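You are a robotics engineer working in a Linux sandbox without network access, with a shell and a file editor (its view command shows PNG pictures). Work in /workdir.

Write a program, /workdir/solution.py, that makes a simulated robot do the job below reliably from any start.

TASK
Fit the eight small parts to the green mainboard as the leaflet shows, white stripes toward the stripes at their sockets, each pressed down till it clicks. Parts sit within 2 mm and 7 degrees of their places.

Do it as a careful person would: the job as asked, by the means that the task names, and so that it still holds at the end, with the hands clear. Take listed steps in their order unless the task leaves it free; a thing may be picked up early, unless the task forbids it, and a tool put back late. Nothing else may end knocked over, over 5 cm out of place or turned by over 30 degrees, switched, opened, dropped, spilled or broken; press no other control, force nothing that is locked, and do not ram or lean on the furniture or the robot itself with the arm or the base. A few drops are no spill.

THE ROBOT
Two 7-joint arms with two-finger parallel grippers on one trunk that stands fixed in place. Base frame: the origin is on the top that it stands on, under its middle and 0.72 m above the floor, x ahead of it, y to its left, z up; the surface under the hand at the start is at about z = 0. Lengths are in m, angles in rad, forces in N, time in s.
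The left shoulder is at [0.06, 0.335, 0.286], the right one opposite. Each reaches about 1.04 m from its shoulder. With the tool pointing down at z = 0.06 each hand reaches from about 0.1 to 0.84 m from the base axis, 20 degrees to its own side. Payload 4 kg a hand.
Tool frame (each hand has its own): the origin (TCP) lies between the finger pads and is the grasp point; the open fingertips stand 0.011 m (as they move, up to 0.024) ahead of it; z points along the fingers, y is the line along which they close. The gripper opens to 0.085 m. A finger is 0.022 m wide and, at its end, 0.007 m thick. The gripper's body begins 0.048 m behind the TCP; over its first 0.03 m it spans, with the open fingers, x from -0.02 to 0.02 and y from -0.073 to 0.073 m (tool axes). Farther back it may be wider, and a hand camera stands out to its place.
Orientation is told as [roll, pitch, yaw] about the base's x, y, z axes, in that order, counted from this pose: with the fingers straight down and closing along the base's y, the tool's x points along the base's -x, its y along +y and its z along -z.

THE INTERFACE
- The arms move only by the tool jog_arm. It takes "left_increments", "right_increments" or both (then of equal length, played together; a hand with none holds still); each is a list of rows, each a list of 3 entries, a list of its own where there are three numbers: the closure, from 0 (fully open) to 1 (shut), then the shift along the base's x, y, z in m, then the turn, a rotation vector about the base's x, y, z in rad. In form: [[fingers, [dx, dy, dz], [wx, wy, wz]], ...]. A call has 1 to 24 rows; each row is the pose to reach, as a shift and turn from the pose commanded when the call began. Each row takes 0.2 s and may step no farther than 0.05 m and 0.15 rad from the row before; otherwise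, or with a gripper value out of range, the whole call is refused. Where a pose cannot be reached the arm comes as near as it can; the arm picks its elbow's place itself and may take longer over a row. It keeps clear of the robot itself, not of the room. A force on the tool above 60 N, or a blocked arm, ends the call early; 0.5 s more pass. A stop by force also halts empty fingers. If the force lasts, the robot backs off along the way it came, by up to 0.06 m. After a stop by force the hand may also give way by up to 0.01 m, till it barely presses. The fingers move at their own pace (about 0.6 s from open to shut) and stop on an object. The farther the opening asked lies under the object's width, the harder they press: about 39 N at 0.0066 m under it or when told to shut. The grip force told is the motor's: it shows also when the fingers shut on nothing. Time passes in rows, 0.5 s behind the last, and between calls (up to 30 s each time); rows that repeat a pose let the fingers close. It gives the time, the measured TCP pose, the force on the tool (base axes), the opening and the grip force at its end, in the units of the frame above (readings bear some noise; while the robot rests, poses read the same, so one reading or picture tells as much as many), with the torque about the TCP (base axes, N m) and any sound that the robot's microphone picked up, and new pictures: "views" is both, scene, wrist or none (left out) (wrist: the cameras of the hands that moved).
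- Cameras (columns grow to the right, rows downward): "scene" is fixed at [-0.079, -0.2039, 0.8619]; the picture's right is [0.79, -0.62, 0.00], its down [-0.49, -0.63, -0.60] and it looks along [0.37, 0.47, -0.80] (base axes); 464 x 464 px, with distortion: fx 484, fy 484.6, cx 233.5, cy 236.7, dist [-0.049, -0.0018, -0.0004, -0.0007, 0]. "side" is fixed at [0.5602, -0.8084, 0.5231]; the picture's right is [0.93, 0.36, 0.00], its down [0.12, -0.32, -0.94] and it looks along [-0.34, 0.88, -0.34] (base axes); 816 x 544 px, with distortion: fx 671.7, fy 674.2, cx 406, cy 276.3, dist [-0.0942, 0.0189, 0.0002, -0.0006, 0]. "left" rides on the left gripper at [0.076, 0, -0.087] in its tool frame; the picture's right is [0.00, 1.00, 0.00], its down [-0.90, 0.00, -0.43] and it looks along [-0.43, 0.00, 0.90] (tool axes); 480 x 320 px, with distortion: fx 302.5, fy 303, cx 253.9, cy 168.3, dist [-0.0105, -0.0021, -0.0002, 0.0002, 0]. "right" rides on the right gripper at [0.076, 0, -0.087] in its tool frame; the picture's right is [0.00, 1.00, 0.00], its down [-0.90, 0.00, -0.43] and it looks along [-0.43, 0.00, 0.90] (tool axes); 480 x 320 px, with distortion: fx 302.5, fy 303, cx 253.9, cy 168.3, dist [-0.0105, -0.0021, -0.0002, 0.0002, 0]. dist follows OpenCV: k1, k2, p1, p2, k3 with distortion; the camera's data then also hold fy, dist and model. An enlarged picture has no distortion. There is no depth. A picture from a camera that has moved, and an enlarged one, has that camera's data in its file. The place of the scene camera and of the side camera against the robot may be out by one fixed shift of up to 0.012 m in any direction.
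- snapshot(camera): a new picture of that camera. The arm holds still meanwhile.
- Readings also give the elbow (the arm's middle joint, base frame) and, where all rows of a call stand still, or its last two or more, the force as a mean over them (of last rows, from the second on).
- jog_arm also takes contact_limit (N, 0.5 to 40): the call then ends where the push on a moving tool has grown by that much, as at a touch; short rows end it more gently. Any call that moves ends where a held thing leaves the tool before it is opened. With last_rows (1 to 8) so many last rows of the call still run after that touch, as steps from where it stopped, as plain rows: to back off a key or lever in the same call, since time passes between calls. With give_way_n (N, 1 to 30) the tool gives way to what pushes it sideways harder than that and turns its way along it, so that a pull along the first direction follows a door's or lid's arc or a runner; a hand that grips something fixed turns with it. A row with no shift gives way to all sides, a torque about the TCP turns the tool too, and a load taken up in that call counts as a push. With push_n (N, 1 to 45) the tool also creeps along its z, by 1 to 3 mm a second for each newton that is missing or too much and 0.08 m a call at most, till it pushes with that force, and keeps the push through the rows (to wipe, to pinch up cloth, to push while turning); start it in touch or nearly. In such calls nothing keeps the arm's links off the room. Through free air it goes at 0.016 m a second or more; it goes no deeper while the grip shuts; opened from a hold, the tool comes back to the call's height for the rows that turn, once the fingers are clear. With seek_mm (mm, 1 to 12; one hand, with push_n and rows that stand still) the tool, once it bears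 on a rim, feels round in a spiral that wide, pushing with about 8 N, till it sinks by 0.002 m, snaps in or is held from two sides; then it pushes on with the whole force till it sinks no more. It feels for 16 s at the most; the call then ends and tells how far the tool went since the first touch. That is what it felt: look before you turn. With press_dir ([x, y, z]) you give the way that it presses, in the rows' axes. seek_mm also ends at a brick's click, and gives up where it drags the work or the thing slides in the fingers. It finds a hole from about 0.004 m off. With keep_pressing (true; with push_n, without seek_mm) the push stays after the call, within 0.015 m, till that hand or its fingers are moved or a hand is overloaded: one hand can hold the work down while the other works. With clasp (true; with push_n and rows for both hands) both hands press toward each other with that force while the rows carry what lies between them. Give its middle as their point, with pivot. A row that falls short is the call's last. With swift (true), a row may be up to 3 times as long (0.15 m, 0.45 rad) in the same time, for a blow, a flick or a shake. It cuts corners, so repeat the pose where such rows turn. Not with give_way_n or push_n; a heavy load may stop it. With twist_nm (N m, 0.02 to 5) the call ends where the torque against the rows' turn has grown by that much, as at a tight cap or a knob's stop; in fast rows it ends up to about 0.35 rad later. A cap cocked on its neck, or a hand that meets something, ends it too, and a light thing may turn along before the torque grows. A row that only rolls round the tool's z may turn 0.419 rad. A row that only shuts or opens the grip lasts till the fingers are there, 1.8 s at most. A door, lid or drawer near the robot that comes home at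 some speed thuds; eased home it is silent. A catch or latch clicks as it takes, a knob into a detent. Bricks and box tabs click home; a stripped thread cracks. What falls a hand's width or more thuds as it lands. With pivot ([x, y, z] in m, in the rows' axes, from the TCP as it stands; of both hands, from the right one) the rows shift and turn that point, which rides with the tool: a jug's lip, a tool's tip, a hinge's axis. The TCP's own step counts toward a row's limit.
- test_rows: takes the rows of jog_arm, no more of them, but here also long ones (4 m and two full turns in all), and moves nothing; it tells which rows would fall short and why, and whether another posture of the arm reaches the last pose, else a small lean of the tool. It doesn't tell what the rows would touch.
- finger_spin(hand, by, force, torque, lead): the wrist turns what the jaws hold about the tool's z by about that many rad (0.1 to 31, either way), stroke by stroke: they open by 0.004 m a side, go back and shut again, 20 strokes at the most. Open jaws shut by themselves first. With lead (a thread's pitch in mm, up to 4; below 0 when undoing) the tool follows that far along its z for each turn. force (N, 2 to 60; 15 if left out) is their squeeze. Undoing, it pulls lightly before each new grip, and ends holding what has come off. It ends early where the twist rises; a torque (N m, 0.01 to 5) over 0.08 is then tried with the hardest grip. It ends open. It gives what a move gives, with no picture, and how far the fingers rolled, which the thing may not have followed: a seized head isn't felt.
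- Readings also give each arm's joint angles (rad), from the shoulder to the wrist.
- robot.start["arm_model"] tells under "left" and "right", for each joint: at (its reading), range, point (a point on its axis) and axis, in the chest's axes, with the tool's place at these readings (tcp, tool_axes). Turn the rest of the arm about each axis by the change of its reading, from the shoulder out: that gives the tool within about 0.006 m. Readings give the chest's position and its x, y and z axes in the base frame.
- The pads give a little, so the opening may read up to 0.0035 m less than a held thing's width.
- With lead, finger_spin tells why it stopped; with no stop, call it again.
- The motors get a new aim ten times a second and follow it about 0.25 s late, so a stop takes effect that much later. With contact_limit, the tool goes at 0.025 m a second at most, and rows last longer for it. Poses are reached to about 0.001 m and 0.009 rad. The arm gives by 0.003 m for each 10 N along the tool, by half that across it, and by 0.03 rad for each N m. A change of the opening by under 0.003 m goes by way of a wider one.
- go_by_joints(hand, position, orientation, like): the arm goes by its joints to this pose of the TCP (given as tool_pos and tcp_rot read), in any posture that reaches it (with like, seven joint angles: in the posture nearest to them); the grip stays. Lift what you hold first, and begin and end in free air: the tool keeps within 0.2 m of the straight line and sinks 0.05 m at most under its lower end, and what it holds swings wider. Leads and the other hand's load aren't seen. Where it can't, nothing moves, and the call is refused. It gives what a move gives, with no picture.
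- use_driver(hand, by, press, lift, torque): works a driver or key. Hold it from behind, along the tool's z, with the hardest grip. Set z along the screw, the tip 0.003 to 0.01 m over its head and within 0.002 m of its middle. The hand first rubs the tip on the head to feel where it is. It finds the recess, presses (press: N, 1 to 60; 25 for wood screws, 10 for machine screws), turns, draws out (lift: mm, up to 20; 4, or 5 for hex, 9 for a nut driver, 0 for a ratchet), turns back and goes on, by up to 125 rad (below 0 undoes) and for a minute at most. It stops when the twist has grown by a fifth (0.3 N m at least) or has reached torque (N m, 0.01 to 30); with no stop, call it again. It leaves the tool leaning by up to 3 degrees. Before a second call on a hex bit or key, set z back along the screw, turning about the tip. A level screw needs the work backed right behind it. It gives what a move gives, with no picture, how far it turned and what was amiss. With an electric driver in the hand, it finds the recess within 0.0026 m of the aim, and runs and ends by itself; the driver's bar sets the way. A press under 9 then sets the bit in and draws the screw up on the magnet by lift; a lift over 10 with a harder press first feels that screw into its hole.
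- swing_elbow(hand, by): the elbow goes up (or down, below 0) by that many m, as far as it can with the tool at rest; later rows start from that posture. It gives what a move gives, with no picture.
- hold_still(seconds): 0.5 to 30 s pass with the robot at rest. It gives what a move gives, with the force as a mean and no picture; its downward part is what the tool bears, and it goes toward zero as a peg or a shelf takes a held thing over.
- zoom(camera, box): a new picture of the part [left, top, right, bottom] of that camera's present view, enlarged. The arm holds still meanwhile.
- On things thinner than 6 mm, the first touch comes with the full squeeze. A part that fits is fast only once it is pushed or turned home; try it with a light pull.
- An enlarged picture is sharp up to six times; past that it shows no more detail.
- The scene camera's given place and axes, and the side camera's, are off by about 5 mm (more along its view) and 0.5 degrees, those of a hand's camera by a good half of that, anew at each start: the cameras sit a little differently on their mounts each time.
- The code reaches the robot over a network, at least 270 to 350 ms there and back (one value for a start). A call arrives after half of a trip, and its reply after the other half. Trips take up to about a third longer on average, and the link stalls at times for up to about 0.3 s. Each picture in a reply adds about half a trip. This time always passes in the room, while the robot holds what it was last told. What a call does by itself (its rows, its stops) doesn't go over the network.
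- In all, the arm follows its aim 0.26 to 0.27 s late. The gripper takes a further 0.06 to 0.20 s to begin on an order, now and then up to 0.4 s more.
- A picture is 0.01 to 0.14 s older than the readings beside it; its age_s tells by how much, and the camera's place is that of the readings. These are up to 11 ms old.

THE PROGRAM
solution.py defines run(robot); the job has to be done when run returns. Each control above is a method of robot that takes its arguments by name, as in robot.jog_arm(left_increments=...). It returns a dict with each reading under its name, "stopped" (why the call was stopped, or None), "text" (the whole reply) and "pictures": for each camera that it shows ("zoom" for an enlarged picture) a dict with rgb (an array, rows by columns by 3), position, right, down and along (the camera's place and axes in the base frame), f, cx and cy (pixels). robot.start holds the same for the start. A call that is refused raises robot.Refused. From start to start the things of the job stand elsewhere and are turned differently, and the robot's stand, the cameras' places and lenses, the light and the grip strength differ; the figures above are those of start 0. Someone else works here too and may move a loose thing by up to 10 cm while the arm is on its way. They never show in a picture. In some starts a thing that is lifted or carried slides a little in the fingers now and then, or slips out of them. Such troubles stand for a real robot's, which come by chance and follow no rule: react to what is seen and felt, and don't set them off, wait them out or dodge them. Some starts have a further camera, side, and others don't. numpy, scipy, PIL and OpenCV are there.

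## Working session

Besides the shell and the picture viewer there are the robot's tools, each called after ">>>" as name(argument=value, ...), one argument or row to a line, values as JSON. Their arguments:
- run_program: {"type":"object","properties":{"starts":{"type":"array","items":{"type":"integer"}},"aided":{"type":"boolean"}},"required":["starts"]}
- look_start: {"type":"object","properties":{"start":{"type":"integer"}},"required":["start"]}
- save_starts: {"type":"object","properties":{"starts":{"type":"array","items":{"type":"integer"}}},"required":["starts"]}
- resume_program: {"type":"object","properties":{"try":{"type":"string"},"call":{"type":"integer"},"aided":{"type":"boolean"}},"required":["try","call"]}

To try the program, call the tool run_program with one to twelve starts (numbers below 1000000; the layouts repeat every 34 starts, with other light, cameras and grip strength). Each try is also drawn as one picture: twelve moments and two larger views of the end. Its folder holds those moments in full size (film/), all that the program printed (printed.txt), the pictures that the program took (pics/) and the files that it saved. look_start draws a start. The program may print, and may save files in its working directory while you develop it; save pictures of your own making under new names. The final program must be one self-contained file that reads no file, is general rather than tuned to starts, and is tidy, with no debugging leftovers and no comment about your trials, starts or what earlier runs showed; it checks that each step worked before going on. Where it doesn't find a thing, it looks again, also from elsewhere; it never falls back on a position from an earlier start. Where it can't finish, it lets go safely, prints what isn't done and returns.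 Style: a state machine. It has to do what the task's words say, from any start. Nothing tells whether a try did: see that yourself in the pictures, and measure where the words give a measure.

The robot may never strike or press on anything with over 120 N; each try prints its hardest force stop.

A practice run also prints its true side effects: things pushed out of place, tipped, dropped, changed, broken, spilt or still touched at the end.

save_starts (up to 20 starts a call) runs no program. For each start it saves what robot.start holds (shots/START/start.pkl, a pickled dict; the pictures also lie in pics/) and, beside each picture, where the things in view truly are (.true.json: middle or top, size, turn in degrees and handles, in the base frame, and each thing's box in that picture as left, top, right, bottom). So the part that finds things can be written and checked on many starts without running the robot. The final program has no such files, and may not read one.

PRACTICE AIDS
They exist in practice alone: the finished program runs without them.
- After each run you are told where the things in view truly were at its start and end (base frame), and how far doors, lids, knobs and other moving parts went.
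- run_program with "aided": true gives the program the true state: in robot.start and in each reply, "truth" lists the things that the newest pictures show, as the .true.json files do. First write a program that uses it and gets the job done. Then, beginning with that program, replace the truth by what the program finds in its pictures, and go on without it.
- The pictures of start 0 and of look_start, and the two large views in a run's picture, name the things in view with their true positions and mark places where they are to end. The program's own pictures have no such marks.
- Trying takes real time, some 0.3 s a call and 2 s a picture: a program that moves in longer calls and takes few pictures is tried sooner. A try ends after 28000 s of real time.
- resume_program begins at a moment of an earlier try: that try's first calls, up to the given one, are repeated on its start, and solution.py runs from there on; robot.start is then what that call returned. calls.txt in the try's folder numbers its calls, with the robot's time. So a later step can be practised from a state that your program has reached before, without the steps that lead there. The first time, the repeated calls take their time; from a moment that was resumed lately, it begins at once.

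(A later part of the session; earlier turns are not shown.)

```bash
cd /workdir; cat src/j_job.py
```

```text
# ---------------------------------------------------------------- the job

FOUND, SHOWN = 0.3, 0.22    # the agreement that finds a thing, and that confirms an expected one
HOVER = 0.007               # the pins' height over the socket at the last look
MOST_SETBACKS = 14          # for one socket
STATIONS = ((0, -0.02), (-0.22, 0), (0.17, 0), (-0.1, -0.15), (0.1, -0.15), (-0.1, 0.11), (0.1, 0.11),
            (-0.26, -0.17), (-0.28, 0.15), (0.25, -0.17), (0.26, 0.13), (-0.37, 0), (0, -0.26))

State = enum.Enum("State", "FIND_BOARD PARK CALIBRATE SURVEY CHOOSE REACH SLIDE GRASP LIFT CARRY "
                           "ALIGN INSERT RELEASE CHECK SET_DOWN RECOVER FINISH DONE")


def level_distance(first, second):
    return np.linalg.norm((first - second)[:2])


class Job:
    """The state machine: each state is the method of its name and returns the next state."""

    def __init__(self, robot):
        self.rig, self.bench = Rig(robot), Bench()
        self.hand = None            # the hand at work; the other one is parked
        self.calibrated = set()
        self.move = None            # the transfer under way
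        self.held = None            # the pose of its part in the tool frame, while it is held
        self.taken_at = None        # the tool's pose when it gripped the part
        self.lost_near = []         # where to look first for a part that has gone
        self.strayed = set()        # the kinds of which a part may lie anywhere and any way up
        self.renewed = None         # the open sockets when all was last measured afresh
        self.presses = 0
        self.setbacks, self.shunned, self.false_spots = 0, [], []

    def run(self):
        state = State.FIND_BOARD
        while state is not State.DONE:
            try:
                state = getattr(self, state.name.lower())()
            except (Setback, self.rig.robot.Refused, ArithmeticError, LookupError, ValueError, TypeError) as setback:
                print(f"{state.name}: {setback}")
                self.setbacks += 1
                if self.move is not None:
                    self.shunned.append((self.move.hand, self.move.grip.family))
                if state is State.FINISH or self.setbacks > MOST_SETBACKS + 3:
                    state = State.DONE
                else:
                    state = State.RECOVER
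        self.report()

    def report(self):
        left = [SOCKETS[socket][0].name for socket in self.open_sockets()]
        print("Not fitted: " + ", ".join(left) if left else "All eight parts are fitted.")

    # What is left to do.

    def open_sockets(self):
        return [socket for socket in range(len(SOCKETS)) if socket not in self.bench.seated]

    def loose(self, kind):
        return [part for part in self.bench.loose if part.kind is kind]

    def wanted(self, kind):
        """How many loose things of a kind there should be."""
        return 1 if kind is HOLDER else sum(SOCKETS[socket][0] is kind for socket in self.open_sockets())

    def missing(self):
        return [kind for kind in KINDS if len(self.loose(kind)) < self.wanted(kind)]

    # Moving the arms.

    def blocks_now(self, hand):
        return self.bench.standing_blocks() + arm_blocks(other_hand(hand), self.rig.joints(other_hand(hand)))

    def travel(self, hand, joints, opening=None):
        """Takes an arm to a posture along a free route, with the fingers at this opening on arrival."""
        rig = self.rig
        balls = hand_balls(round(rig.opening(hand), 3))
        if self.held is not None:
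            balls = np.vstack([balls, load_balls(self.move.part.kind, self.held)])
        low = self.bench.low_blocks() if self.bench.board is not None else []
        path = route(hand, rig.joints(hand), joints, balls, self.blocks_now(hand), low)
        if path is None:
            raise Setback("there is no free route")
        rig.follow(hand, path)
        if opening is not None and abs(rig.opening(hand) - opening) > 0.002:
            rig.set_opening(hand, opening)

    def employ(self, hand):
        """Makes this the hand at work and parks the other."""
        if self.hand not in (None, hand):
            self.travel(self.hand, self.bench.parking[self.hand])
        self.hand = hand

    def look_at(self, hand, target, distances, unlike=()):
        """Points a hand's camera at a target, turned unlike the given tool poses; tells if it can."""
        cost, joints = viewpoints(hand, target, distances, self.bench.tall_blocks(hand))
        if not len(cost):
            return False
        cost = cost + 0.35 * swing(joints, self.rig.joints(hand))
        tools = forward(hand, joints)[2]
        for tool in unlike:
            cosine = (np.einsum("nij,ij->n", tools[:, :3, :3], tool[:3, :3]) - 1) / 2
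            cost += 2.5 * np.exp(2 * (cosine - 1)) + np.exp(12 * (tools[:, 2, :3] @ tool[2, :3] - 1))
        self.employ(hand)
        self.travel(hand, joints[cost.argmin()], FULL_OPENING)
        return True

    def withdraw(self):
        """Takes the hand up and back to its stand-off."""
        tool = self.rig.aim[self.hand]
        if self.rig.jog(self.hand, [shifted(tool, RISE * Z), stand_off(tool)], pace=0.012):
            raise Setback("the hand was stopped on its way up")

    # Looking.

    def hidden(self, view, point):
        """Whether a point is out of the picture or behind the robot or something tall."""
        arms = [item for hand in HANDS for item in arm_blocks(hand, self.rig.joints(hand))
                if gap(view.eye[None], 0, [item]) > 0]
        ray = unit(point - view.eye)[None]
        return (not view.holds(view.project(point), 0.012 / view.pixel_size(point))
                or not sight_is_clear(view.eye, point + 0.01 * Z, self.bench.standing_blocks() + arms)
                or np.isfinite(cast_scene(view.cover, view.eye, ray)[0][0]))

    def identify(self, camera, kind, place):
        """Looks closely at a place for a part of a kind; notes and returns it if it is there."""
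        bench, strayed = self.bench, kind in self.strayed
        view = self.rig.zoom(camera, place, kind.shape.radius + 0.016)
        frame, agreement = locate_part(view, kind, place, bench.grounds(place) if strayed else [0.0],
                                       bench.bodies(), toppled=strayed or not kind.plain)
        part = Part(kind, frame, agreement)
        if agreement < FOUND + 0.1 * (kind is HOLDER) or (
                not strayed and bench.beside_board(part.centre) < 0.4 * kind.shape.size.min()):
            self.false_spots.append((kind, place))
            return None
        rivals = [other for other in bench.loose if level_distance(other.centre, part.centre) < 0.012]
        if any(other.agreement > agreement for other in rivals):
            return None
        bench.loose = [other for other in bench.loose if other not in rivals] + [part]
        if len(self.loose(kind)) > self.wanted(kind):
            bench.loose.remove(self.loose(kind)[0])
        return part if part in bench.loose else None

    def worth_a_look(self, view, kind, place, around):
        """Whether a spot of a kind's colour may be a part that is missing, or one moved close to `around`."""
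        bench = self.bench
        if any(kind is other and level_distance(place, spot) < 0.015 for other, spot in self.false_spots):
            return False
        if any(view.offset(place, part.centre) < part.kind.shape.radius for part in bench.loose
               if kind is not RELAY or part.kind is not HOLDER):
            return False
        on_table = bench.beside_board(place) > (0.003 if kind.plain else -0.009)
        if len(self.loose(kind)) < self.wanted(kind):
            return on_table or kind in self.strayed
        close = around is not None and level_distance(place, around) < 0.07
        return close and on_table and kind is not HOLDER and self.wanted(kind) > 0

    def take_stock(self, camera, around=None):
        """Brings the list of loose parts up to date with a new picture."""
        bench, view = self.bench, self.rig.snapshot(camera)
        screens = [(LEAFLET, bench.leaflet)]
        seen = [spot for spot in spots(view, bench.board, bench.bodies(), screens) if not self.hidden(view, spot[1])]
        for part in list(bench.loose):
            there = any(kind is part.kind and view.offset(place, part.centre) < 0.6 * kind.shape.radius
                        for kind, place in seen)
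            if not there and part.kind is not HOLDER and not self.hidden(view, part.centre):
                bench.loose.remove(part)
                self.identify(camera, part.kind, part.centre)
        for kind, place in seen:
            if self.worth_a_look(view, kind, place, around):
                self.identify(camera, kind, place)

    def register(self, camera):
        """Corrects a fixed camera's pose so that it sees the board where the board is."""
        view = self.rig.zoom(camera, self.bench.board[:3, 3], 0.14)
        frame, agreement = refit_board(view, self.bench.board, 0.04, self.bench.fitted_bodies())
        if agreement > FOUND:
            self.rig.mount[camera] = shifted(view.frame, apply(self.bench.board, BOARD.centre) - apply(frame, BOARD.centre))
        return agreement > FOUND

    def look_in_hand(self):
        """Measures how the part sits in the fingers; returns the picture that showed it."""
        rig, kind = self.rig, self.move.part.kind
        if abs(rig.opening(self.hand) - self.move.grip.width) > 0.003:
            raise Setback(f"the {kind.name} has left its place in the fingers")
        tool = rig.tool(self.hand)
        view = rig.zoom(self.hand, apply(tool @ self.held, kind.shape.centre * (1, 1, 0.5)), kind.shape.radius + 0.014)
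        held, agreement = locate_held(view, kind, tool, self.held, self.bench.bodies())
        if agreement < SHOWN:
            raise Setback(f"the {kind.name} is not seen where it should be in the fingers")
        self.held = held
        return view

    def is_seated(self, socket):
        """Whether the hand's camera shows the part in its seat, the right way round."""
        kind, seat = SOCKETS[socket][0], self.bench.seat(socket)
        view = self.rig.zoom(self.hand, apply(seat, kind.shape.centre), kind.shape.radius + 0.012)
        others = [(BOARD, self.bench.board)] + self.bench.fitted_bodies(without=socket)
        frame, agreement = fit_edges([view], kind.shape, seat, slack_of([0.0015] * 3, [0.03] * 3), FINE, others)
        distance, angle = apart(frame, seat)
        return agreement > SHOWN and distance < 0.0025 and angle < 0.12

    # The states.

    def board_views(self):
        """Pictures in which to seek the board: the first ones, then new ones from elsewhere."""
        for camera in self.rig.fixed_cameras + list(HANDS):
            yield camera, self.rig.view(camera)
        for hand, y in (("right", 0.0), ("left", 0.5), ("right", 0.25), ("right", -0.3)):
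            self.bench.parking = {name: self.rig.joints(name) for name in HANDS}
            self.hand = None
            if self.look_at(hand, np.array([0.28, y, 0]), [0.48]):
                for camera in [hand] + self.rig.fixed_cameras:
                    yield camera, self.rig.snapshot(camera)

    def find_board(self):
        for camera, view in self.board_views():
            guess, agreement = locate_board(view)
            if agreement > 0.2:
                frame, agreement = refit_board(self.rig.zoom(camera, guess[:3, 3], 0.13), guess, 0.006)
                if agreement > FOUND:
                    self.bench.board = level(frame)
                    return State.PARK
        print("The mainboard was not found.")
        return State.DONE

    def park(self):
        """Finds the leaflet and clears both arms away from the board."""
        rig, bench = self.rig, self.bench
        bench.leaflet = locate_leaflet([rig.view(camera) for camera in rig.fixed_cameras], bench.board)[0]
        self.hand = None
        for hand in sorted(HANDS, key=lambda name: -level_distance(rig.tool(name)[:3, 3], bench.board[:3, 3])):
            bench.parking[hand] = parking_posture(hand, bench.standing_blocks(), bench.board, rig.joints(hand))
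            self.travel(hand, bench.parking[hand])
        bench.leaflet = locate_leaflet([rig.snapshot(camera) for camera in rig.fixed_cameras], bench.board)[0]
        return State.CALIBRATE

    def calibrate(self):
        """Measures the board and the mount of a hand's camera from several sides."""
        rig, bench = self.rig, self.bench
        target = apply(bench.board, BOARD.centre)
        hand = self.move.hand if self.move else min(
            HANDS, key=lambda name: abs(level_distance(SHOULDER[name], target) - 0.42))
        tools, sightings, views, guess = [], [], [], bench.board
        while True:
            if len(tools) > 8 or not self.look_at(hand, apply(guess, BOARD.centre),
                                                  [0.21, 0.26] if sightings else [0.3], tools):
                raise Setback(f"the {hand} hand's camera gave no agreeing views of the board")
            view = rig.snapshot(hand)
            tools.append(rig.tool(hand))
            span = 0.02 if sightings or self.calibrated else 0.06
            frame, agreement = refit_board(view, guess, span, bench.fitted_bodies())
            if agreement > FOUND:
                sightings.append((tools[-1], inverse(view.frame) @ frame))
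                views.append(view)
                guess = level(frame)
            if len(sightings) == 4:
                mount, board, misfits = calibrate_mount(sightings, guess)
                if misfits.max() < len(tools):
                    break
                del sightings[misfits.argmax()], views[misfits.argmax()]
        rig.mount[hand], bench.board = mount, board
        first, self.move = not self.calibrated, None
        self.calibrated.add(hand)
        if not first:
            return State.CHOOSE
        for view, (tool, _) in zip(views, sightings):
            view.frame = tool @ mount
        fixed = [rig.view(camera) for camera in rig.fixed_cameras if self.register(camera)]
        frame, agreement = locate_leaflet(fixed + views, board)
        if agreement > 0.1:
            bench.leaflet = frame
        return State.SURVEY

    def survey(self):
        """Looks over the table from one station after another till all parts are known."""
        bench = self.bench
        targets = [apply(bench.board, (x, y, 0.02)) for x, y in STATIONS]
        if self.lost_near:
            targets = self.lost_near + sorted(targets, key=lambda target: level_distance(target, self.lost_near[0]))
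        self.false_spots, self.lost_near = [], []
        distances = [0.36, 0.3, 0.25] if self.setbacks % 2 == 0 else [0.27, 0.22]
        for target in targets:
            hands = sorted(self.calibrated, key=lambda name: name != self.hand) + list(set(HANDS) - self.calibrated)
            if any(self.look_at(hand, target, distances) for hand in hands):
                self.take_stock(self.hand)
            if not self.missing():
                return State.CHOOSE
        self.travel(self.hand, bench.parking[self.hand])
        for camera in self.rig.fixed_cameras:
            if self.missing():
                self.take_stock(camera)
        kind = SOCKETS[self.open_sockets()[0]][0]
        if not self.loose(kind):
            self.setbacks += 2 * (kind in self.strayed)
            self.strayed.add(kind)
            raise Setback(f"no {kind.name} was found")
        return State.CHOOSE

    def choose(self):
        """Plans the next transfer, in the leaflet's order."""
        self.move, self.taken_at, sockets = None, None, self.open_sockets()
        if not sockets or self.setbacks > MOST_SETBACKS:
            return State.FINISH
        if self.setbacks > MOST_SETBACKS / 2 and self.renewed != sockets:
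            self.renewed, self.bench.loose, self.calibrated = sockets, [], set()
            return State.CALIBRATE
        kind = SOCKETS[sockets[0]][0]
        if not self.loose(kind):
            return State.SURVEY
        arms = {hand: (self.rig.joints(hand), OTHER_HAND_COST * ((hand != self.hand) + (hand not in self.calibrated)))
                for hand in HANDS}
        sockets = [socket for socket in sockets if SOCKETS[socket][0] is kind]
        self.move = plan_transfer(self.bench, self.loose(kind), sockets, arms, self.shunned)
        if self.move is None:
            self.lost_near = [self.loose(kind)[0].centre]
            self.bench.loose.remove(self.loose(kind)[0])
            raise Setback(f"no way was found to take the {kind.name}")
        return State.REACH if self.move.hand in self.calibrated else State.CALIBRATE

    def reach(self):
        """Goes to the stand-off and looks whether the part and its neighbours lie as planned."""
        move, bench = self.move, self.bench
        self.employ(move.hand)
        self.travel(move.hand, move.joints, move.grip.width + move.grip.spare)
        planned = move.part
        bench.loose.remove(planned)
        move.part = self.identify(move.hand, planned.kind, planned.centre)
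        before = list(bench.loose)
        self.false_spots = [spot for spot in self.false_spots if spot[0] is not planned.kind]
        self.take_stock(move.hand, around=planned.centre)
        if move.part is None:
            self.lost_near = [planned.centre]
            raise Setback(f"the {planned.kind.name} is no longer where it was")
        if planned.kind.symmetric and apart(move.part.frame, planned.frame)[1] > 2.5:
            move.part.frame = move.part.frame @ pose(rotation=HALF_TURN)
        distance, angle = apart(move.part.frame, planned.frame)
        newcomers = [part for part in bench.loose if level_distance(part.centre, planned.centre) < 0.1
                     and all(level_distance(part.centre, other.centre) > 0.004 for other in before)]
        if distance > 0.004 or angle > 0.12 or newcomers or move.part not in bench.loose:
            self.setbacks += 0.5
            return State.CHOOSE
        return State.GRASP if move.grip.width else State.SLIDE

    def approach(self):
        """Takes the hand from the stand-off to just over the part; returns the tool's pose at the part."""
        target = self.move.part.frame @ self.move.grip.tool
        if self.rig.jog(self.hand, [stand_off(target), shifted(target, RISE * Z)], pace=0.012, contact_limit=5):
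            raise Setback("the hand met something on its way to the part")
        self.rig.settle(self.hand, shifted(target, RISE * Z), 1.2 * MM)
        return target

    def slide(self):
        """Presses lightly on the part and draws it along the table."""
        rig, hand, move = self.rig, self.hand, self.move
        self.taken_at = self.approach()
        if not rig.jog(hand, [shifted(rig.aim[hand], -(RISE + 0.004) * Z)], pace=0.0015, contact_limit=2):
            raise Setback(f"the fingertips did not touch the {move.part.kind.name}")
        shift = (move.goal[:3, 3] - move.part.frame[:3, 3]) * (1, 1, 0)
        rig.jog(hand, [shifted(rig.aim[hand], shift)], pace=0.003, push_n=4)
        rig.aim[hand] = rig.tool(hand)
        self.withdraw()
        self.bench.loose.remove(move.part)
        self.lost_near = [move.part.centre + shift / 2]
        self.setbacks += 1
        return State.SURVEY

    def grasp(self):
        """Comes down over the part, feeling its way, and shuts the fingers."""
        rig, hand, move = self.rig, self.hand, self.move
        target, balls = self.approach(), hand_balls(move.grip.width)
        on_table = (carried(target, balls)[:, 2] - balls[:, 3]).min() < 1.5 * MM
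        across = unit(np.cross(target[:3, 1], Z))
        for tries_left in (3, 2, 1, 0):
            depth = rig.tool(hand)[2, 3] - target[2, 3] + 1.2 * MM * on_table
            rig.jog(hand, [shifted(rig.aim[hand], -depth * Z)], pace=0.0015, contact_limit=3)
            miss = rig.tool(hand)[:3, 3] - target[:3, 3]
            if abs(miss @ across) < (0.8 * MM if on_table else 2 * MM) or not tries_left:
                break
            rig.jog(hand, [shifted(rig.aim[hand], 0.003 * Z - 0.6 * miss * (1, 1, 0))])
        if miss[2] > 2.5 * MM:
            raise Setback("the fingers came down on something")
        if abs(miss @ across) > (1.8 * MM if on_table else 4 * MM):
            raise Setback("the hand does not get to its place")
        rig.set_opening(hand, 0)
        self.taken_at = rig.tool(hand)
        if abs(rig.opening(hand) - move.grip.width) > 2 * MM:
            raise Setback(f"the fingers did not close on the {move.part.kind.name} as planned")
        slip = (inverse(self.taken_at) @ target)[:3, 3] * (1, 0, 1)
        self.held = shifted(inverse(move.grip.tool), slip)
        self.bench.loose.remove(move.part)
        return State.LIFT

    def lift(self):
        """Lifts the part, unless it proves to be fast in its socket, and looks how it is held."""
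        rig, hand, move = self.rig, self.hand, self.move
        tool = rig.aim[hand]
        if rig.jog(hand, [shifted(tool, RISE * Z)], pace=0.002, contact_limit=5):
            for socket in self.open_sockets():
                if SOCKETS[socket][0] is move.part.kind and any(
                        alike(seat, move.part.frame, 0.003, 0.15) for seat in self.bench.seats(socket)):
                    move.socket = socket
                    return State.RELEASE
            raise Setback(f"the {move.part.kind.name} did not come up with the hand")
        if rig.jog(hand, [stand_off(tool)], pace=0.012):
            raise Setback(f"the lift of the {move.part.kind.name} was stopped")
        view, kind = self.look_in_hand(), move.part.kind
        if not kind.symmetric and seems_reversed(view, kind, rig.tool(hand) @ self.held, self.bench.bodies()):
            raise Setback(f"the {kind.name} seems to be the other way round")
        return State.CARRY

    def carry(self):
        """Takes the part to the stand-off over its goal."""
        move, hand = self.move, self.hand
        tall, low = self.bench.tall_blocks(hand), self.bench.low_blocks()
        grips = [Grip(inverse(self.held), move.grip.width), move.grip]
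        cost, joints = visit_costs(hand, move.part.kind, grips, move.goal, tall, low, TIGHT)
        cost = cost + 0.2 * swing(joints, self.rig.joints(hand)) + [[0], [1]]
        if not np.isfinite(cost).any():
            raise Setback("the goal cannot be reached with this grip")
        self.travel(hand, joints[np.unravel_index(cost.argmin(), cost.shape)])
        self.presses = 0
        return State.SET_DOWN if move.socket is None else State.ALIGN

    def align(self):
        """Hovers over the socket and sets the part true to it by what one picture shows of both."""
        rig, hand, bench, move = self.rig, self.hand, self.bench, self.move
        kind, seat = move.part.kind, move.goal
        for _ in range(4):
            hover = shifted(seat @ inverse(self.held), (kind.plug + HOVER) * Z)
            if rig.jog(hand, [hover], pace=0.012, contact_limit=5):
                raise Setback("the hand was stopped on its way to the socket")
            view = self.look_in_hand()
            others = bench.fitted_bodies() + [(kind.shape, rig.tool(hand) @ self.held)]
            board, agreement = fit_edges([view], BOARD, bench.board, slack_of([0.001, 0.001, 0.0001], [0.0003] * 3),
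                                         FINE, others)
            if agreement > FOUND:
                seat = board @ inverse(bench.board) @ move.goal
            target = seat @ inverse(self.held)
            balls = hand_balls(move.grip.width, TIGHT)
            if gap(carried(move.goal @ inverse(self.held), balls), balls[:, 3], bench.low_blocks()) < -1.0 * MM:
                raise Setback("the part sits so that the fingers would meet the board's fittings")
            distance, angle = apart(shifted(target, (kind.plug + HOVER) * Z), hover)
            if distance < 0.003 and angle < 0.08:
                break
        low_hover = shifted(target, (kind.plug + 0.003) * Z)
        if not rig.jog(hand, [low_hover], pace=0.003, contact_limit=4):
            rig.settle(hand, low_hover, 0.8 * MM)
        return State.INSERT

    def insert(self):
        """Presses the part home; without a click a light pull tells whether it is fast."""
        rig, hand, move = self.rig, self.hand, self.move
        rig.press_down(hand, 25 + 7 * self.presses, 3 + self.presses)
        self.presses += 1
        if abs(rig.opening(hand) - move.grip.width) > 0.003:
            raise Setback(f"the {move.part.kind.name} has left its place in the fingers")
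        if rig.clicked:
            return State.RELEASE
        height = (rig.tool(hand) @ self.held)[2, 3] - move.goal[2, 3]
        rise = max(move.part.kind.plug + HOVER - height, 0.004)
        caught = rig.jog(hand, [shifted(rig.aim[hand], rise * Z)], pace=0.001, contact_limit=5)
        if caught and rig.force(hand)[2] < 0 and height < 0.0015:
            return State.RELEASE
        if self.presses < 3:
            return State.ALIGN
        raise Setback(f"the {move.part.kind.name} does not go into its socket")

    def release(self):
        self.rig.set_opening(self.hand, self.move.grip.width + TIGHT)
        self.held = None
        self.withdraw()
        return State.CHOOSE if self.move.socket is None else State.CHECK

    def check(self):
        """Confirms by picture that the part that clicked is in its seat."""
        socket = self.move.socket
        place = apply(self.bench.seat(socket), SOCKETS[socket][0].shape.centre)
        self.bench.seated.add(socket)
        if not (self.is_seated(socket) or self.look_at(self.hand, place, [0.2, 0.25], [self.rig.tool(self.hand)])
                and self.is_seated(socket)):
            self.bench.seated.remove(socket)
            self.lost_near = [place]
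            raise Setback(f"the {SOCKETS[socket][0].name} is not seen in its seat")
        self.setbacks, self.shunned, self.strayed = 0, [], set()
        return State.CHOOSE

    def set_down(self):
        """Lowers the part till it touches the table."""
        rig, hand, move = self.rig, self.hand, self.move
        if self.presses == 0:
            self.look_in_hand()
        target = move.goal @ inverse(self.held)
        if not rig.jog(hand, [shifted(target, 0.008 * Z)], pace=0.012, contact_limit=4):
            rig.jog(hand, [shifted(target, -0.002 * Z)], pace=0.001, contact_limit=2)
        self.bench.loose.append(Part(move.part.kind, move.goal))
        self.setbacks += 0.5
        return State.RELEASE

    def recover(self):
        """Gets the hand free and empty after a setback."""
        rig, hand, move = self.rig, self.hand, self.move
        if self.taken_at is not None:
            self.strayed.add(move.part.kind)
        if self.bench.board is None:
            return State.FIND_BOARD
        if len(self.bench.parking) < len(HANDS) or hand is None:
            return State.PARK
        if self.held is not None and rig.opening(hand) > 0.003 and self.setbacks <= MOST_SETBACKS + 2:
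            return self.put_aside()
        if self.held is not None:
            ends = np.array([rig.tool(hand)[:3, 3], move.part.centre]) * (1, 1, 0) + 0.02 * Z
            self.lost_near = [ends.mean(0), *ends] if level_distance(*ends) > 0.1 else [ends[0]]
            self.held = None
        if rig.closure[hand] == 1 and move is not None:
            rig.set_opening(hand, max(rig.opening(hand), move.grip.width) + TIGHT)
        if rig.tool(hand)[2, 3] < 0.09:
            self.withdraw()
        return State.CHOOSE if self.calibrated else State.CALIBRATE

    def put_aside(self):
        """Turns the transfer under way into one that sets the held part down on the table."""
        rig, hand, move = self.rig, self.hand, self.move
        tool = rig.aim[hand]
        if tool[2, 3] < 0.1 and rig.jog(hand, [shifted(tool, RISE * Z), stand_off(tool)], pace=0.006, contact_limit=8):
            self.held = None
            raise Setback("the held part does not come free")
        move.socket, self.presses = None, 1
        place = resting_place(self.bench, hand, move.part, Grip(inverse(self.held), move.grip.width), rig.joints(hand))
        move.goal, joints = place or (self.taken_at @ self.held, move.joints)
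        self.travel(hand, joints)
        return State.SET_DOWN

    def finish(self):
        """Looks over the whole board once more and takes the hands clear."""
        bench = self.bench
        if not self.open_sockets() and self.look_at(self.hand, apply(bench.board, BOARD.centre), [0.26, 0.32]):
            view = self.rig.snapshot(self.hand)
            for socket in sorted(bench.seated):
                others = [(BOARD, bench.board)] + bench.fitted_bodies(without=socket)
                slack = slack_of([0.001] * 3, [0.02] * 3)
                agreement = fit_edges([view], SOCKETS[socket][0].rough, bench.seat(socket), slack, FINE[:2], others)[1]
                if agreement < SHOWN and not self.is_seated(socket):
                    print(f"The {SOCKETS[socket][0].name} clicked but is not clearly seen in its seat.")
        self.travel(self.hand, bench.parking[self.hand])
        return State.DONE


def run(robot):
    Job(robot).run()
```

```bash
cd /workdir; cat src/h_plan.py
```

```text
# ---------------------------------------------------------------- grips

PAD_HALF, PAD_CORNER = 11 * MM, 2 * MM
CELL = 0.7 * MM
MOST_TILT = math.radians(62)
ROOMY, TIGHT = 9 * MM, 4 * MM   # how much wider than the part the fingers open
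RISE = 0.012                    # a part first goes straight up by this much


@dataclasses.dataclass
class Grip:
    tool: np.ndarray    # the tool's pose in the part's frame
    width: float
    spare: float = TIGHT
    flaw: float = 0.0
    family: tuple = ()  # grips of one family differ only in where the pads lie


@functools.cache
def side_view(kind, axis):
    """Cells that the part covers when seen along an axis, and its extent along that axis in each."""
    shape, plane = kind.shape, [other for other in range(3) if other != axis]
    lines = [np.arange(low + CELL / 2, high, CELL) for low, high in shape.bounds[:, plane].T]
    cells = np.stack(np.meshgrid(*lines), -1).reshape(-1, 1, 2)
    inside = np.all((cells >= shape.low[:, plane]) & (cells <= shape.high[:, plane]), axis=2)
    covered = inside.any(1)
    points = np.zeros((covered.sum(), 3))
    points[:, plane] = cells[covered, 0]
    return (points, np.where(inside, shape.low[:, axis], np.inf).min(1)[covered],
            np.where(inside, shape.high[:, axis], -np.inf).max(1)[covered])


def grips_for(kind, frame):
    """The ways to pinch a part that lies at this pose, with the fingertips clear of the table."""
    up, grips = frame[2, :3], []
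    for axis, degrees in itertools.product(range(3), range(0, 360, 10)):
        closing = np.eye(3)[axis]
        ahead = turn(math.radians(degrees) * closing) @ (X if axis == 2 else -Z)
        if abs(up[axis]) > 0.6 or -up @ ahead < math.cos(MOST_TILT):
            continue
        side = np.cross(closing, ahead)
        points, low, high = side_view(kind, axis)
        depth, across = points @ ahead, points @ side
        for offset in np.median(across) + np.array([0, -3, 3, -5, 5, -6, 6, -7, 7, -8, 8, -10, 10]) * MM:
            corner = frame[2, 3] + offset * up @ side - (PAD_HALF - PAD_CORNER) * abs(up @ side)
            deepest = PAD_CORNER + (corner - PAD_CORNER - 0.9 * MM) / -(up @ ahead)
            for tip in np.unique(np.minimum(deepest, depth.min() + np.array([6, 8.5, 11, 14, 17, 21]) * MM)):
                outside = np.hypot(np.maximum(np.abs(across - offset) - PAD_HALF + PAD_CORNER, 0),
                                   np.maximum(depth - tip + PAD_CORNER, 0)) - PAD_CORNER
                near = outside < 1.2 * MM
                if not near.any():
                    continue
                first, last = low[near].min(), high[near].max()
                held = (outside < 0) & (low < first + 0.4 * MM) & (high > last - 0.4 * MM)
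                area = held.sum() * (CELL / MM) ** 2
                if area < 7:
                    continue
                lever = abs(across[held].mean() - offset) + np.linalg.norm(points[held, :2].mean(0))
                widest = near & (low < first + 0.1 * MM)
                overhang = abs(across[widest].mean() - offset) - (PAD_HALF - 2.8 * MM)
                flaw = (-0.6 * math.log(min(area / 130, 1)) + (0.03 * lever + 0.5 * max(overhang, 0)) / MM
                        + (0, 0.1, 1)[axis])
                origin = (tip - tip_reach(last - first)) * ahead + offset * side + (first + last) / 2 * closing
                grips += [Grip(pose(origin, np.column_stack([flip * side, flip * closing, ahead])),
                               round(last - first, 4), ROOMY, flaw, (axis, degrees, flip)) for flip in (1, -1)]
    return grips


def presses_for(kind, frame):
    """The ways to set the shut fingertips on top of a part that lies at this pose."""
    top, balls = apply(frame, kind.shape.corners)[:, 2].max(), hand_balls(0.0)
    grips = []
    for degrees, lean, offset in itertools.product(range(0, 360, 30), (0, 0.3, -0.3), (0, 0.006, -0.006)):
        rotation = turn(math.radians(degrees) * Z) @ TOOL_DOWN @ turn(lean * X)
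        tool = pose(apply(frame, kind.middle) + rotation @ (0, offset, -tip_reach(0)), rotation)
        tool[2, 3] += top - (carried(tool, balls)[:, 2] - balls[:, 3]).min()
        grips.append(Grip(inverse(frame) @ tool, 0.0, MM, 100 * abs(offset), (degrees, lean)))
    return grips


def stand_off(tool):
    """Where the hand waits before and after it grips or releases at this tool pose."""
    return shifted(tool, (RISE + 0.025) * Z - 0.04 * tool[:3, 2])


# ---------------------------------------------------------------- the bench


@dataclasses.dataclass(eq=False)
class Part:
    kind: Kind
    frame: np.ndarray
    agreement: float = 0.0

    @property
    def centre(self):
        return apply(self.frame, self.kind.shape.centre)


class Bench:
    """What is known to stand where."""

    def __init__(self):
        self.board = self.leaflet = None
        self.loose, self.seated, self.parking = [], set(), {}

    def seat(self, socket):
        kind, _, x, y, _, _, top = SOCKETS[socket]
        return self.board @ pose((x * MM, y * MM, top * MM - kind.plug))

    def seats(self, socket):
        seat = self.seat(socket)
        return [seat, seat @ pose(rotation=HALF_TURN)] if SOCKETS[socket][0].symmetric else [seat]

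    def fitted_bodies(self, without=None):
        return [(SOCKETS[socket][0].rough, self.seat(socket)) for socket in self.seated - {without}]

    def bodies(self):
        """The board and the parts in it, as a camera sees them."""
        return [(BOARD, self.board), (BASE_PLATE, self.board)] + self.fitted_bodies()

    def beside_board(self, place):
        """How far a place lies outside the plate that carries the board."""
        return np.max(np.abs(apply(inverse(self.board), place)[:2]) - BASE_PLATE.size[:2] / 2)

    def grounds(self, place):
        """The heights at which a part seen at this place may rest."""
        outside = self.beside_board(place)
        if outside < -0.009:
            return [PCB_TOP * MM, 0.026]
        return [0.0] if outside > 0.003 else [0.0, BASE_PLATE.bounds[1, 2]]

    def standing_blocks(self):
        """The tall things that stand still. The work space ends a fixed way from the board."""
        blocks = list(ROBOT_BLOCKS)
        if self.board is not None:
            blocks += [block(self.board, *limits) for limits in BEYOND_WORK_SPACE]
        if self.leaflet is not None:
            blocks.append(block(self.leaflet, (-0.21, 0, -0.17), (0.21, 0.297, 0), 0.008))
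        return blocks

    def tall_blocks(self, hand):
        """What the whole arm has to mind while the other one is parked."""
        return self.standing_blocks() + arm_blocks(other_hand(hand), self.parking[other_hand(hand)])

    def low_blocks(self, without=None):
        """What only the hand comes near: the board, its fittings and the parts."""
        play = np.array([0.6, 0.6, 0]) * MM
        blocks = [block(self.board, (-0.103, -0.065, 0), (0.103, 0.065, 0.0065)),
                  block(self.board, (-0.101, -0.063, 0), (-0.089, 0.063, 0.011)),
                  block(self.board, (0.089, -0.063, 0), (0.101, 0.063, 0.011)),
                  block(self.board, (-0.086, -0.056, 0), (0.086, 0.056, PCB_TOP * MM + 0.0012)),
                  block(self.board, (-0.043, 0.04, 0), (0.043, 0.049, 0.028))]
        for socket, (kind, _, x, y, width, depth, top) in enumerate(SOCKETS):
            half = np.array([width, depth, 0]) / 2 * MM + play
            blocks.append(block(self.board @ pose((x * MM, y * MM, 0)), -half, half + top * MM * Z))
            if socket in self.seated:
                blocks.append(block(self.seat(socket), *(kind.shape.bounds + [-play, play])))
        return blocks + [block(part.frame, *part.kind.shape.bounds, 1.5 * MM)
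                         for part in self.loose if part is not without]


# ---------------------------------------------------------------- postures and routes

CLUTTER = block(pose(), (-3, -3, -1), (3, 3, 0.035))


def clearance(hand, joints, balls, tall, low=()):
    """Least distance from the arm, the hand and its load to the obstacles and to the arm itself."""
    elbow, wrist, tool = forward(hand, joints)
    centres = carried(tool, balls)
    return np.minimum.reduce([gap(*arm_balls(hand, elbow, wrist), tall), gap(centres, balls[:, 3], tall + list(low)),
                              own_gap(hand, elbow, centres, balls[:, 3])])


def arm_costs(hand, tools, tall):
    """Cost and final joints (move, posture) of straight moves given by their poses (move, pose)."""
    joints, balls = postures(hand, tools), hand_balls(0.03)
    room = joint_room(joints).min(1)
    leap = np.abs(np.diff(joints, axis=1)).max(axis=(1, 3), initial=0)
    cost = np.full(room.shape, np.inf)
    move, posture = np.nonzero((room > 0.07) & (leap < 0.7))
    if len(move):
        chosen = joints[move, :, posture]
        elbow, wrist, tool = forward(hand, chosen)
        space = np.minimum(gap(*arm_balls(hand, elbow, wrist), tall),
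                           own_gap(hand, elbow, carried(tool, balls), balls[:, 3])).min(1)
        straight_wrist = np.abs(chosen[..., 5]).min(1)
        cost[move, posture] = np.where(space > 0.004, 0.4 * np.abs(SWIVELS[posture])
                                       + 4 * np.maximum(0.3 - room[move, posture], 0)
                                       + 4 * np.maximum(0.3 - straight_wrist, 0)
                                       + 20 * np.maximum(0.04 - space, 0), np.inf)
    return cost, joints[:, -1]


def swing(first, second):
    """How far apart two postures are; the roll of the hand counts little."""
    return np.linalg.norm((first - second) * (1, 1, 0.8, 0.8, 0.5, 0.6, 0.25), axis=-1)


def parking_posture(hand, blocks, board, joints):
    """A posture with the hand held high on its own side, as far from the board as there is room."""
    side = np.sign(SHOULDER[hand][1])
    options = np.array([np.array([side * heading, lean, 0, bend, 0, 1.7, 0]) * SENSE[hand]
                        for heading in np.arange(0, 1.9, 0.15) for lean in (0, -0.25) for bend in (1.0, 1.3)])
    options[:, 6] = np.clip(joints[6], -2.6, 2.6)
    space = clearance(hand, options, hand_balls(FULL_OPENING), blocks)
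    away = np.linalg.norm(forward(hand, options)[2][:, :3, 3] - board[:3, 3], axis=1)
    return options[np.argmax(10 * np.minimum(space, 0.07) + away)]


def route(hand, start, goal, balls, tall, low):
    """Postures that lead from start to goal with room to spare, or None (a lazy road map)."""
    low = low + [CLUTTER]
    random = np.random.default_rng(0)
    ends = np.array([start, goal])
    end_space = clearance(hand, ends, balls, tall, low)

    def free(first, second):
        path = np.linspace(first, second, int(np.abs(second - first).max() / 0.04) + 3)
        from_ends = np.abs(path[:, None] - ends).max(-1)
        margin = np.minimum((end_space - 0.003 + 0.04 * from_ends).min(1), 0.015)
        return np.all(clearance(hand, path, balls, tall, low) > margin)

    if free(start, goal):
        return [goal]
    for spread in (0.25, 0.5, 0.9):
        shares = np.clip(random.uniform(-0.3, 1.3, (500, 1)), 0, 1)
        nodes = start + shares * (goal - start) + random.normal(0, spread, (500, 7)) * random.uniform(0.3, 1, (500, 1))
        nodes = nodes[(joint_room(nodes) > 0.1) & (clearance(hand, nodes, balls, tall, low) > 0.02)]
        nodes = np.vstack([ends, nodes[:200]])
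        lengths, checked = swing(nodes[:, None], nodes) + 0.25, set()
        while len(checked) < 700:
            before = dijkstra(lengths, indices=1, return_predecessors=True)[1]
            if before[0] < 0:
                break
            chain = [0]
            while chain[-1] != 1:
                chain.append(before[chain[-1]])
            for edge in zip(chain, chain[1:]):
                if edge not in checked:
                    checked.add(edge)
                    if not free(*nodes[list(edge)]):
                        lengths[edge] = lengths[edge[::-1]] = 0
                        break
            else:
                return list(nodes[chain[1:]])
    return None


def sight_is_clear(eyes, targets, blocks):
    """Whether the lines from the eyes to the targets pass all blocks but the table."""
    eyes, targets = np.broadcast_arrays(eyes, targets)
    return gap(np.moveaxis(np.linspace(eyes, targets, 60), 0, -2), 0, blocks[1:]) > 0.004


def viewpoints(hand, target, distances, tall):
    """Costs and postures from which the hand's camera looks at a target."""
    tools = []
    for distance, yaw, pitch, roll in itertools.product(distances, np.radians(np.arange(0, 360, 30)),
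                                                        (0, 0.35, -0.3, 0.7), (0, -0.35, 0.35)):
        rotation = turn(yaw * Z) @ TOOL_DOWN @ turn(pitch * Y) @ turn(roll * X)
        tools.append(pose(target - rotation @ apply(NOMINAL_MOUNT, distance * unit(Z - 0.1 * Y)), rotation))
    tools, balls = np.array(tools), hand_balls(FULL_OPENING)
    eyes = (tools @ NOMINAL_MOUNT)[:, :3, 3]
    steepness = unit(eyes - target)[:, 2]
    usable = (gap(carried(tools, balls), balls[:, 3], tall + [CLUTTER]) > 0.025) & (steepness > 0.7)
    usable &= sight_is_clear(eyes, target, tall)
    if not usable.any():
        return np.zeros(0), np.zeros((0, 7))
    cost, joints = arm_costs(hand, tools[usable, None], tall)
    cost += 3 * (1 - steepness[usable, None])
    return cost[np.isfinite(cost)], joints[np.isfinite(cost)]


# ---------------------------------------------------------------- plans for moving a part

STAGING_COST, OTHER_HAND_COST = 2.0, 0.7
EASY, HARD = 5.5, 11.0  # the costs above which setting a part down, or sliding it, is considered
SLIDE = 0.04


@dataclasses.dataclass
class Transfer:
    cost: float
    part: Part
    hand: str
    grip: Grip
    goal: np.ndarray    # where the part is to go
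    socket: int         # None if it is only to be set down
    joints: np.ndarray  # the posture at the first stand-off


def cheapest(transfers):
    return min(filter(None, transfers), key=lambda transfer: transfer.cost, default=None)


def pad_costs(grips, frame, blocks, spare=None):
    """How badly each grip suits a part at this pose, as far as the hand alone goes."""
    tools = frame @ np.reshape([grip.tool for grip in grips], (-1, 4, 4))
    openings = np.reshape([(grip.width, spare or grip.spare) for grip in grips], (-1, 2))
    tilt = np.arccos(np.clip(-tools[:, 2, 2], -1, 1))
    cost = np.full(len(grips), np.inf)
    for opening in np.unique(openings[tilt < MOST_TILT], axis=0):
        rows, balls = np.flatnonzero((openings == opening).all(1) & (tilt < MOST_TILT)), hand_balls(*opening)
        centres = carried(tools[rows], balls)
        space = gap(centres, balls[:, 3], blocks[1:])
        over_table = (centres[..., 2] - balls[:, 3]).min(1)
        cost[rows] = np.where((space > 0) & (over_table > 0.3 * MM),
                              0.25 * np.maximum(3 - space / MM, 0) + 0.8 * tilt[rows], np.inf)
    return cost


def visit_costs(hand, kind, grips, frame, tall, low, spare=None):
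    """Cost and stand-off joints (grip, posture) of going to a part's pose and away again."""
    tools = frame @ np.array([grip.tool for grip in grips])
    away = np.array([stand_off(tool)[:3, 3] - tool[:3, 3] - RISE * Z for tool in tools])
    shifts = np.stack([0 * away, 0 * away + RISE / 2 * Z] + [RISE * Z + share * away for share in (0, 0.2, 0.5, 1)], 1)
    line = poses(tools[:, None, :3, 3] + shifts, tools[:, None, :3, :3])
    cost, joints = arm_costs(hand, line[:, [0, -1]], tall)
    load = load_balls(kind, frame)
    for row in np.flatnonzero(np.isfinite(cost).any(1)):
        balls = hand_balls(grips[row].width, spare or grips[row].spare)
        space = min(gap(carried(line[row], balls), balls[:, 3], tall + low).min(),
                    gap(load[:, :3] + shifts[row, 2:, None], load[:, 3], low).min() + 3 * MM)
        cost[row] += 0 if space > 0 else np.inf
    return cost, joints


class Handling:
    """The ways to take one part from a pose, with the arms as they stand."""

    def __init__(self, bench, part, frame, arms, shunned=(), holds=grips_for):
        self.bench, self.part, self.frame, self.arms, self.shunned = bench, part, frame, arms, shunned
        self.low = bench.low_blocks(without=part)
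        self.blocks = bench.standing_blocks() + self.low
        grips = holds(part.kind, frame)
        grips = [grip if np.isfinite(cost) else dataclasses.replace(grip, spare=TIGHT, flaw=grip.flaw + 1)
                 for grip, cost in zip(grips, pad_costs(grips, frame, self.blocks))]
        costs = pad_costs(grips, frame, self.blocks)
        self.grips = [grip for grip, cost in zip(grips, costs) if np.isfinite(cost)]
        self.costs = costs[np.isfinite(costs)] + [grip.flaw for grip in self.grips]
        self.picks = {}

    def pick_costs(self, hand, rows):
        fresh = [row for row in rows if (hand, row) not in self.picks]
        if fresh:
            results = visit_costs(hand, self.part.kind, [self.grips[row] for row in fresh], self.frame,
                                  self.bench.tall_blocks(hand), self.low)
            self.picks.update(zip([(hand, row) for row in fresh], zip(*results)))
        return map(np.array, zip(*[self.picks[hand, row] for row in rows]))

    def to(self, goal, socket=None, limit=np.inf):
        """The best transfer straight to a goal that costs less than the limit, or None."""
        costs = self.costs + 1.3 * pad_costs(self.grips, goal, self.blocks, TIGHT)
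        families = {self.grips[row].family: row for row in np.argsort(-costs) if costs[row] < limit}
        rows, best = np.array(list(families.values()), int), None
        for hand, (joints, surcharge) in self.arms.items() if len(rows) else ():
            pick, pick_joints = self.pick_costs(hand, rows)
            pick = pick + 0.1 * swing(pick_joints, joints) + costs[rows, None] + surcharge
            pick += [[self.shunned.count((hand, self.grips[row].family))] for row in rows]
            hopeful = np.flatnonzero(pick.min(1) < limit)
            if not len(hopeful):
                continue
            grips, pick, pick_joints = [self.grips[row] for row in rows[hopeful]], pick[hopeful], pick_joints[hopeful]
            put, put_joints = visit_costs(hand, self.part.kind, grips, goal,
                                          self.bench.tall_blocks(hand), self.low, TIGHT)
            total = pick + (put[:, None] + 0.2 * swing(pick_joints[:, :, None], put_joints[:, None])).min(2)
            row, posture = np.unravel_index(total.argmin(), total.shape)
            if total[row, posture] < limit:
                limit = total[row, posture]
                best = Transfer(limit, self.part, hand, grips[row], goal, socket, pick_joints[row, posture])
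        return best

    def fitting(self, sockets, limit=np.inf):
        """The best transfer straight into one of the sockets, or None."""
        best = None
        for socket in sockets:
            for seat in self.bench.seats(socket):
                best = self.to(seat, socket, best.cost if best else limit) or best
        return best

    def staging(self, sockets):
        """The best transfer to a place on the table from which the part is easier to fit, or None."""
        kind, best = self.part.kind, None
        for place in free_places(self.bench, self.part):
            for rest, yaw in itertools.product(better_rests(kind, self.frame), np.radians(np.arange(0, 360, 45))):
                goal = pose(place, self.bench.board[:3, :3] @ turn(yaw * Z)) @ rest
                limit = (best.cost if best else 40) - STAGING_COST
                first = self.to(goal, limit=limit - 0.5)
                if first is None:
                    continue
                second = Handling(self.bench, self.part, goal, self.arms).fitting(sockets[:1], limit - first.cost)
                first.cost += STAGING_COST + (second.cost if second else 20)
                best = cheapest([best, first])
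            if best and best.cost < 10:
                break
        return best


def sliding(bench, part, arms):
    """The best way to draw a hemmed-in part with the fingertips to where it has more room, or None."""
    handling = Handling(bench, part, part.frame, arms, holds=presses_for)
    load = load_balls(part.kind, part.frame)
    shifts = about(2, np.radians(np.arange(0, 360, 20))) @ (SLIDE * X)
    room = gap(load[:, :3] + np.linspace(0 * shifts, shifts, 9)[:, :, None], load[:, 3], handling.blocks[1:])
    for row in np.argsort(-room[-1]):
        if room[-1, row] > room[0, row] + 0.01 and room[0, row] < min(room[:, row].min() + MM, 0.03):
            transfer = handling.to(shifted(part.frame, shifts[row]))
            if transfer:
                return transfer
    return None


def better_rests(kind, frame):
    """The ways to set a part down that bring it no farther from how it is fitted."""
    if kind.symmetric:
        return [rest for rest in kind.rests if abs(rest[2, 1]) > 0.9]
    return kind.rests[:1] + [rest for rest in kind.rests[1:] if frame[2, 2] + 0.3 < rest[2, 2] < 0.5]


def free_places(bench, part):
    """Roomy places on the table near the board, the handiest first."""
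    grid = np.stack(np.meshgrid(np.arange(-0.25, 0.26, 0.025), np.arange(-0.15, 0.16, 0.025), [0.02]), -1)
    places = apply(bench.board, grid.reshape(-1, 3))
    room = gap(places[:, None], 0, bench.low_blocks(without=part))
    tall_room = gap(places[:, None], 0, bench.standing_blocks()[1:])
    span = np.min([np.abs(np.linalg.norm((places - shoulder)[:, :2], axis=1) - 0.45)
                   for shoulder in SHOULDER.values()], axis=0)
    merit = (2 * np.minimum(room, 0.06) + np.minimum(tall_room, 0.16) - 0.5 * span
             - 0.1 * np.linalg.norm(places - part.centre, axis=1))
    chosen = []
    for row in np.argsort(-merit):
        if (room[row] > part.kind.shape.radius + 0.015 and tall_room[row] > 0.06
                and all(np.linalg.norm(places[row] - other) > 0.09 for other in chosen)):
            chosen.append(places[row])
    return [place * (1, 1, 0) for place in chosen[:5]]


def resting_place(bench, hand, part, grip, joints):
    """A free pose on the table for a part that is held with this grip, and the posture over it."""
    tall, low, options = bench.tall_blocks(hand), bench.low_blocks(), []
    for place, (rank, rest), yaw in itertools.product(free_places(bench, part), enumerate(part.kind.rests),
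                                                      np.radians(np.arange(0, 360, 45))):
        goal = pose(place + 1.5 * MM * Z, turn(yaw * Z)) @ rest
        if np.isfinite(pad_costs([grip], goal, tall + low)[0]):
            cost, postures_there = visit_costs(hand, part.kind, [grip], goal, tall, low)
            cost = cost[0] + 0.3 * swing(postures_there[0], joints) + 2 * (rank > 0)
            options.append((cost.min(), shifted(goal, -1.5 * MM * Z), postures_there[0, cost.argmin()]))
    cost, goal, posture = min(options, key=lambda option: option[0], default=(np.inf, None, None))
    return (goal, posture) if np.isfinite(cost) else None


def plan_transfer(bench, parts, sockets, arms, shunned=()):
    """The next transfer: into a socket if that is easy enough, else to a better place first."""
    handlings = [Handling(bench, part, part.frame, arms, shunned) for part in parts]
    best = None
    for handling in handlings:
        best = handling.fitting(sockets, best.cost if best else np.inf) or best
    if best is None or best.cost > EASY:
        best = cheapest([best] + [handling.staging(sockets) for handling in handlings])
    if best is None or best.cost + len(shunned) > HARD:
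        best = cheapest(sliding(bench, part, arms) for part in parts) or best
    return best
```

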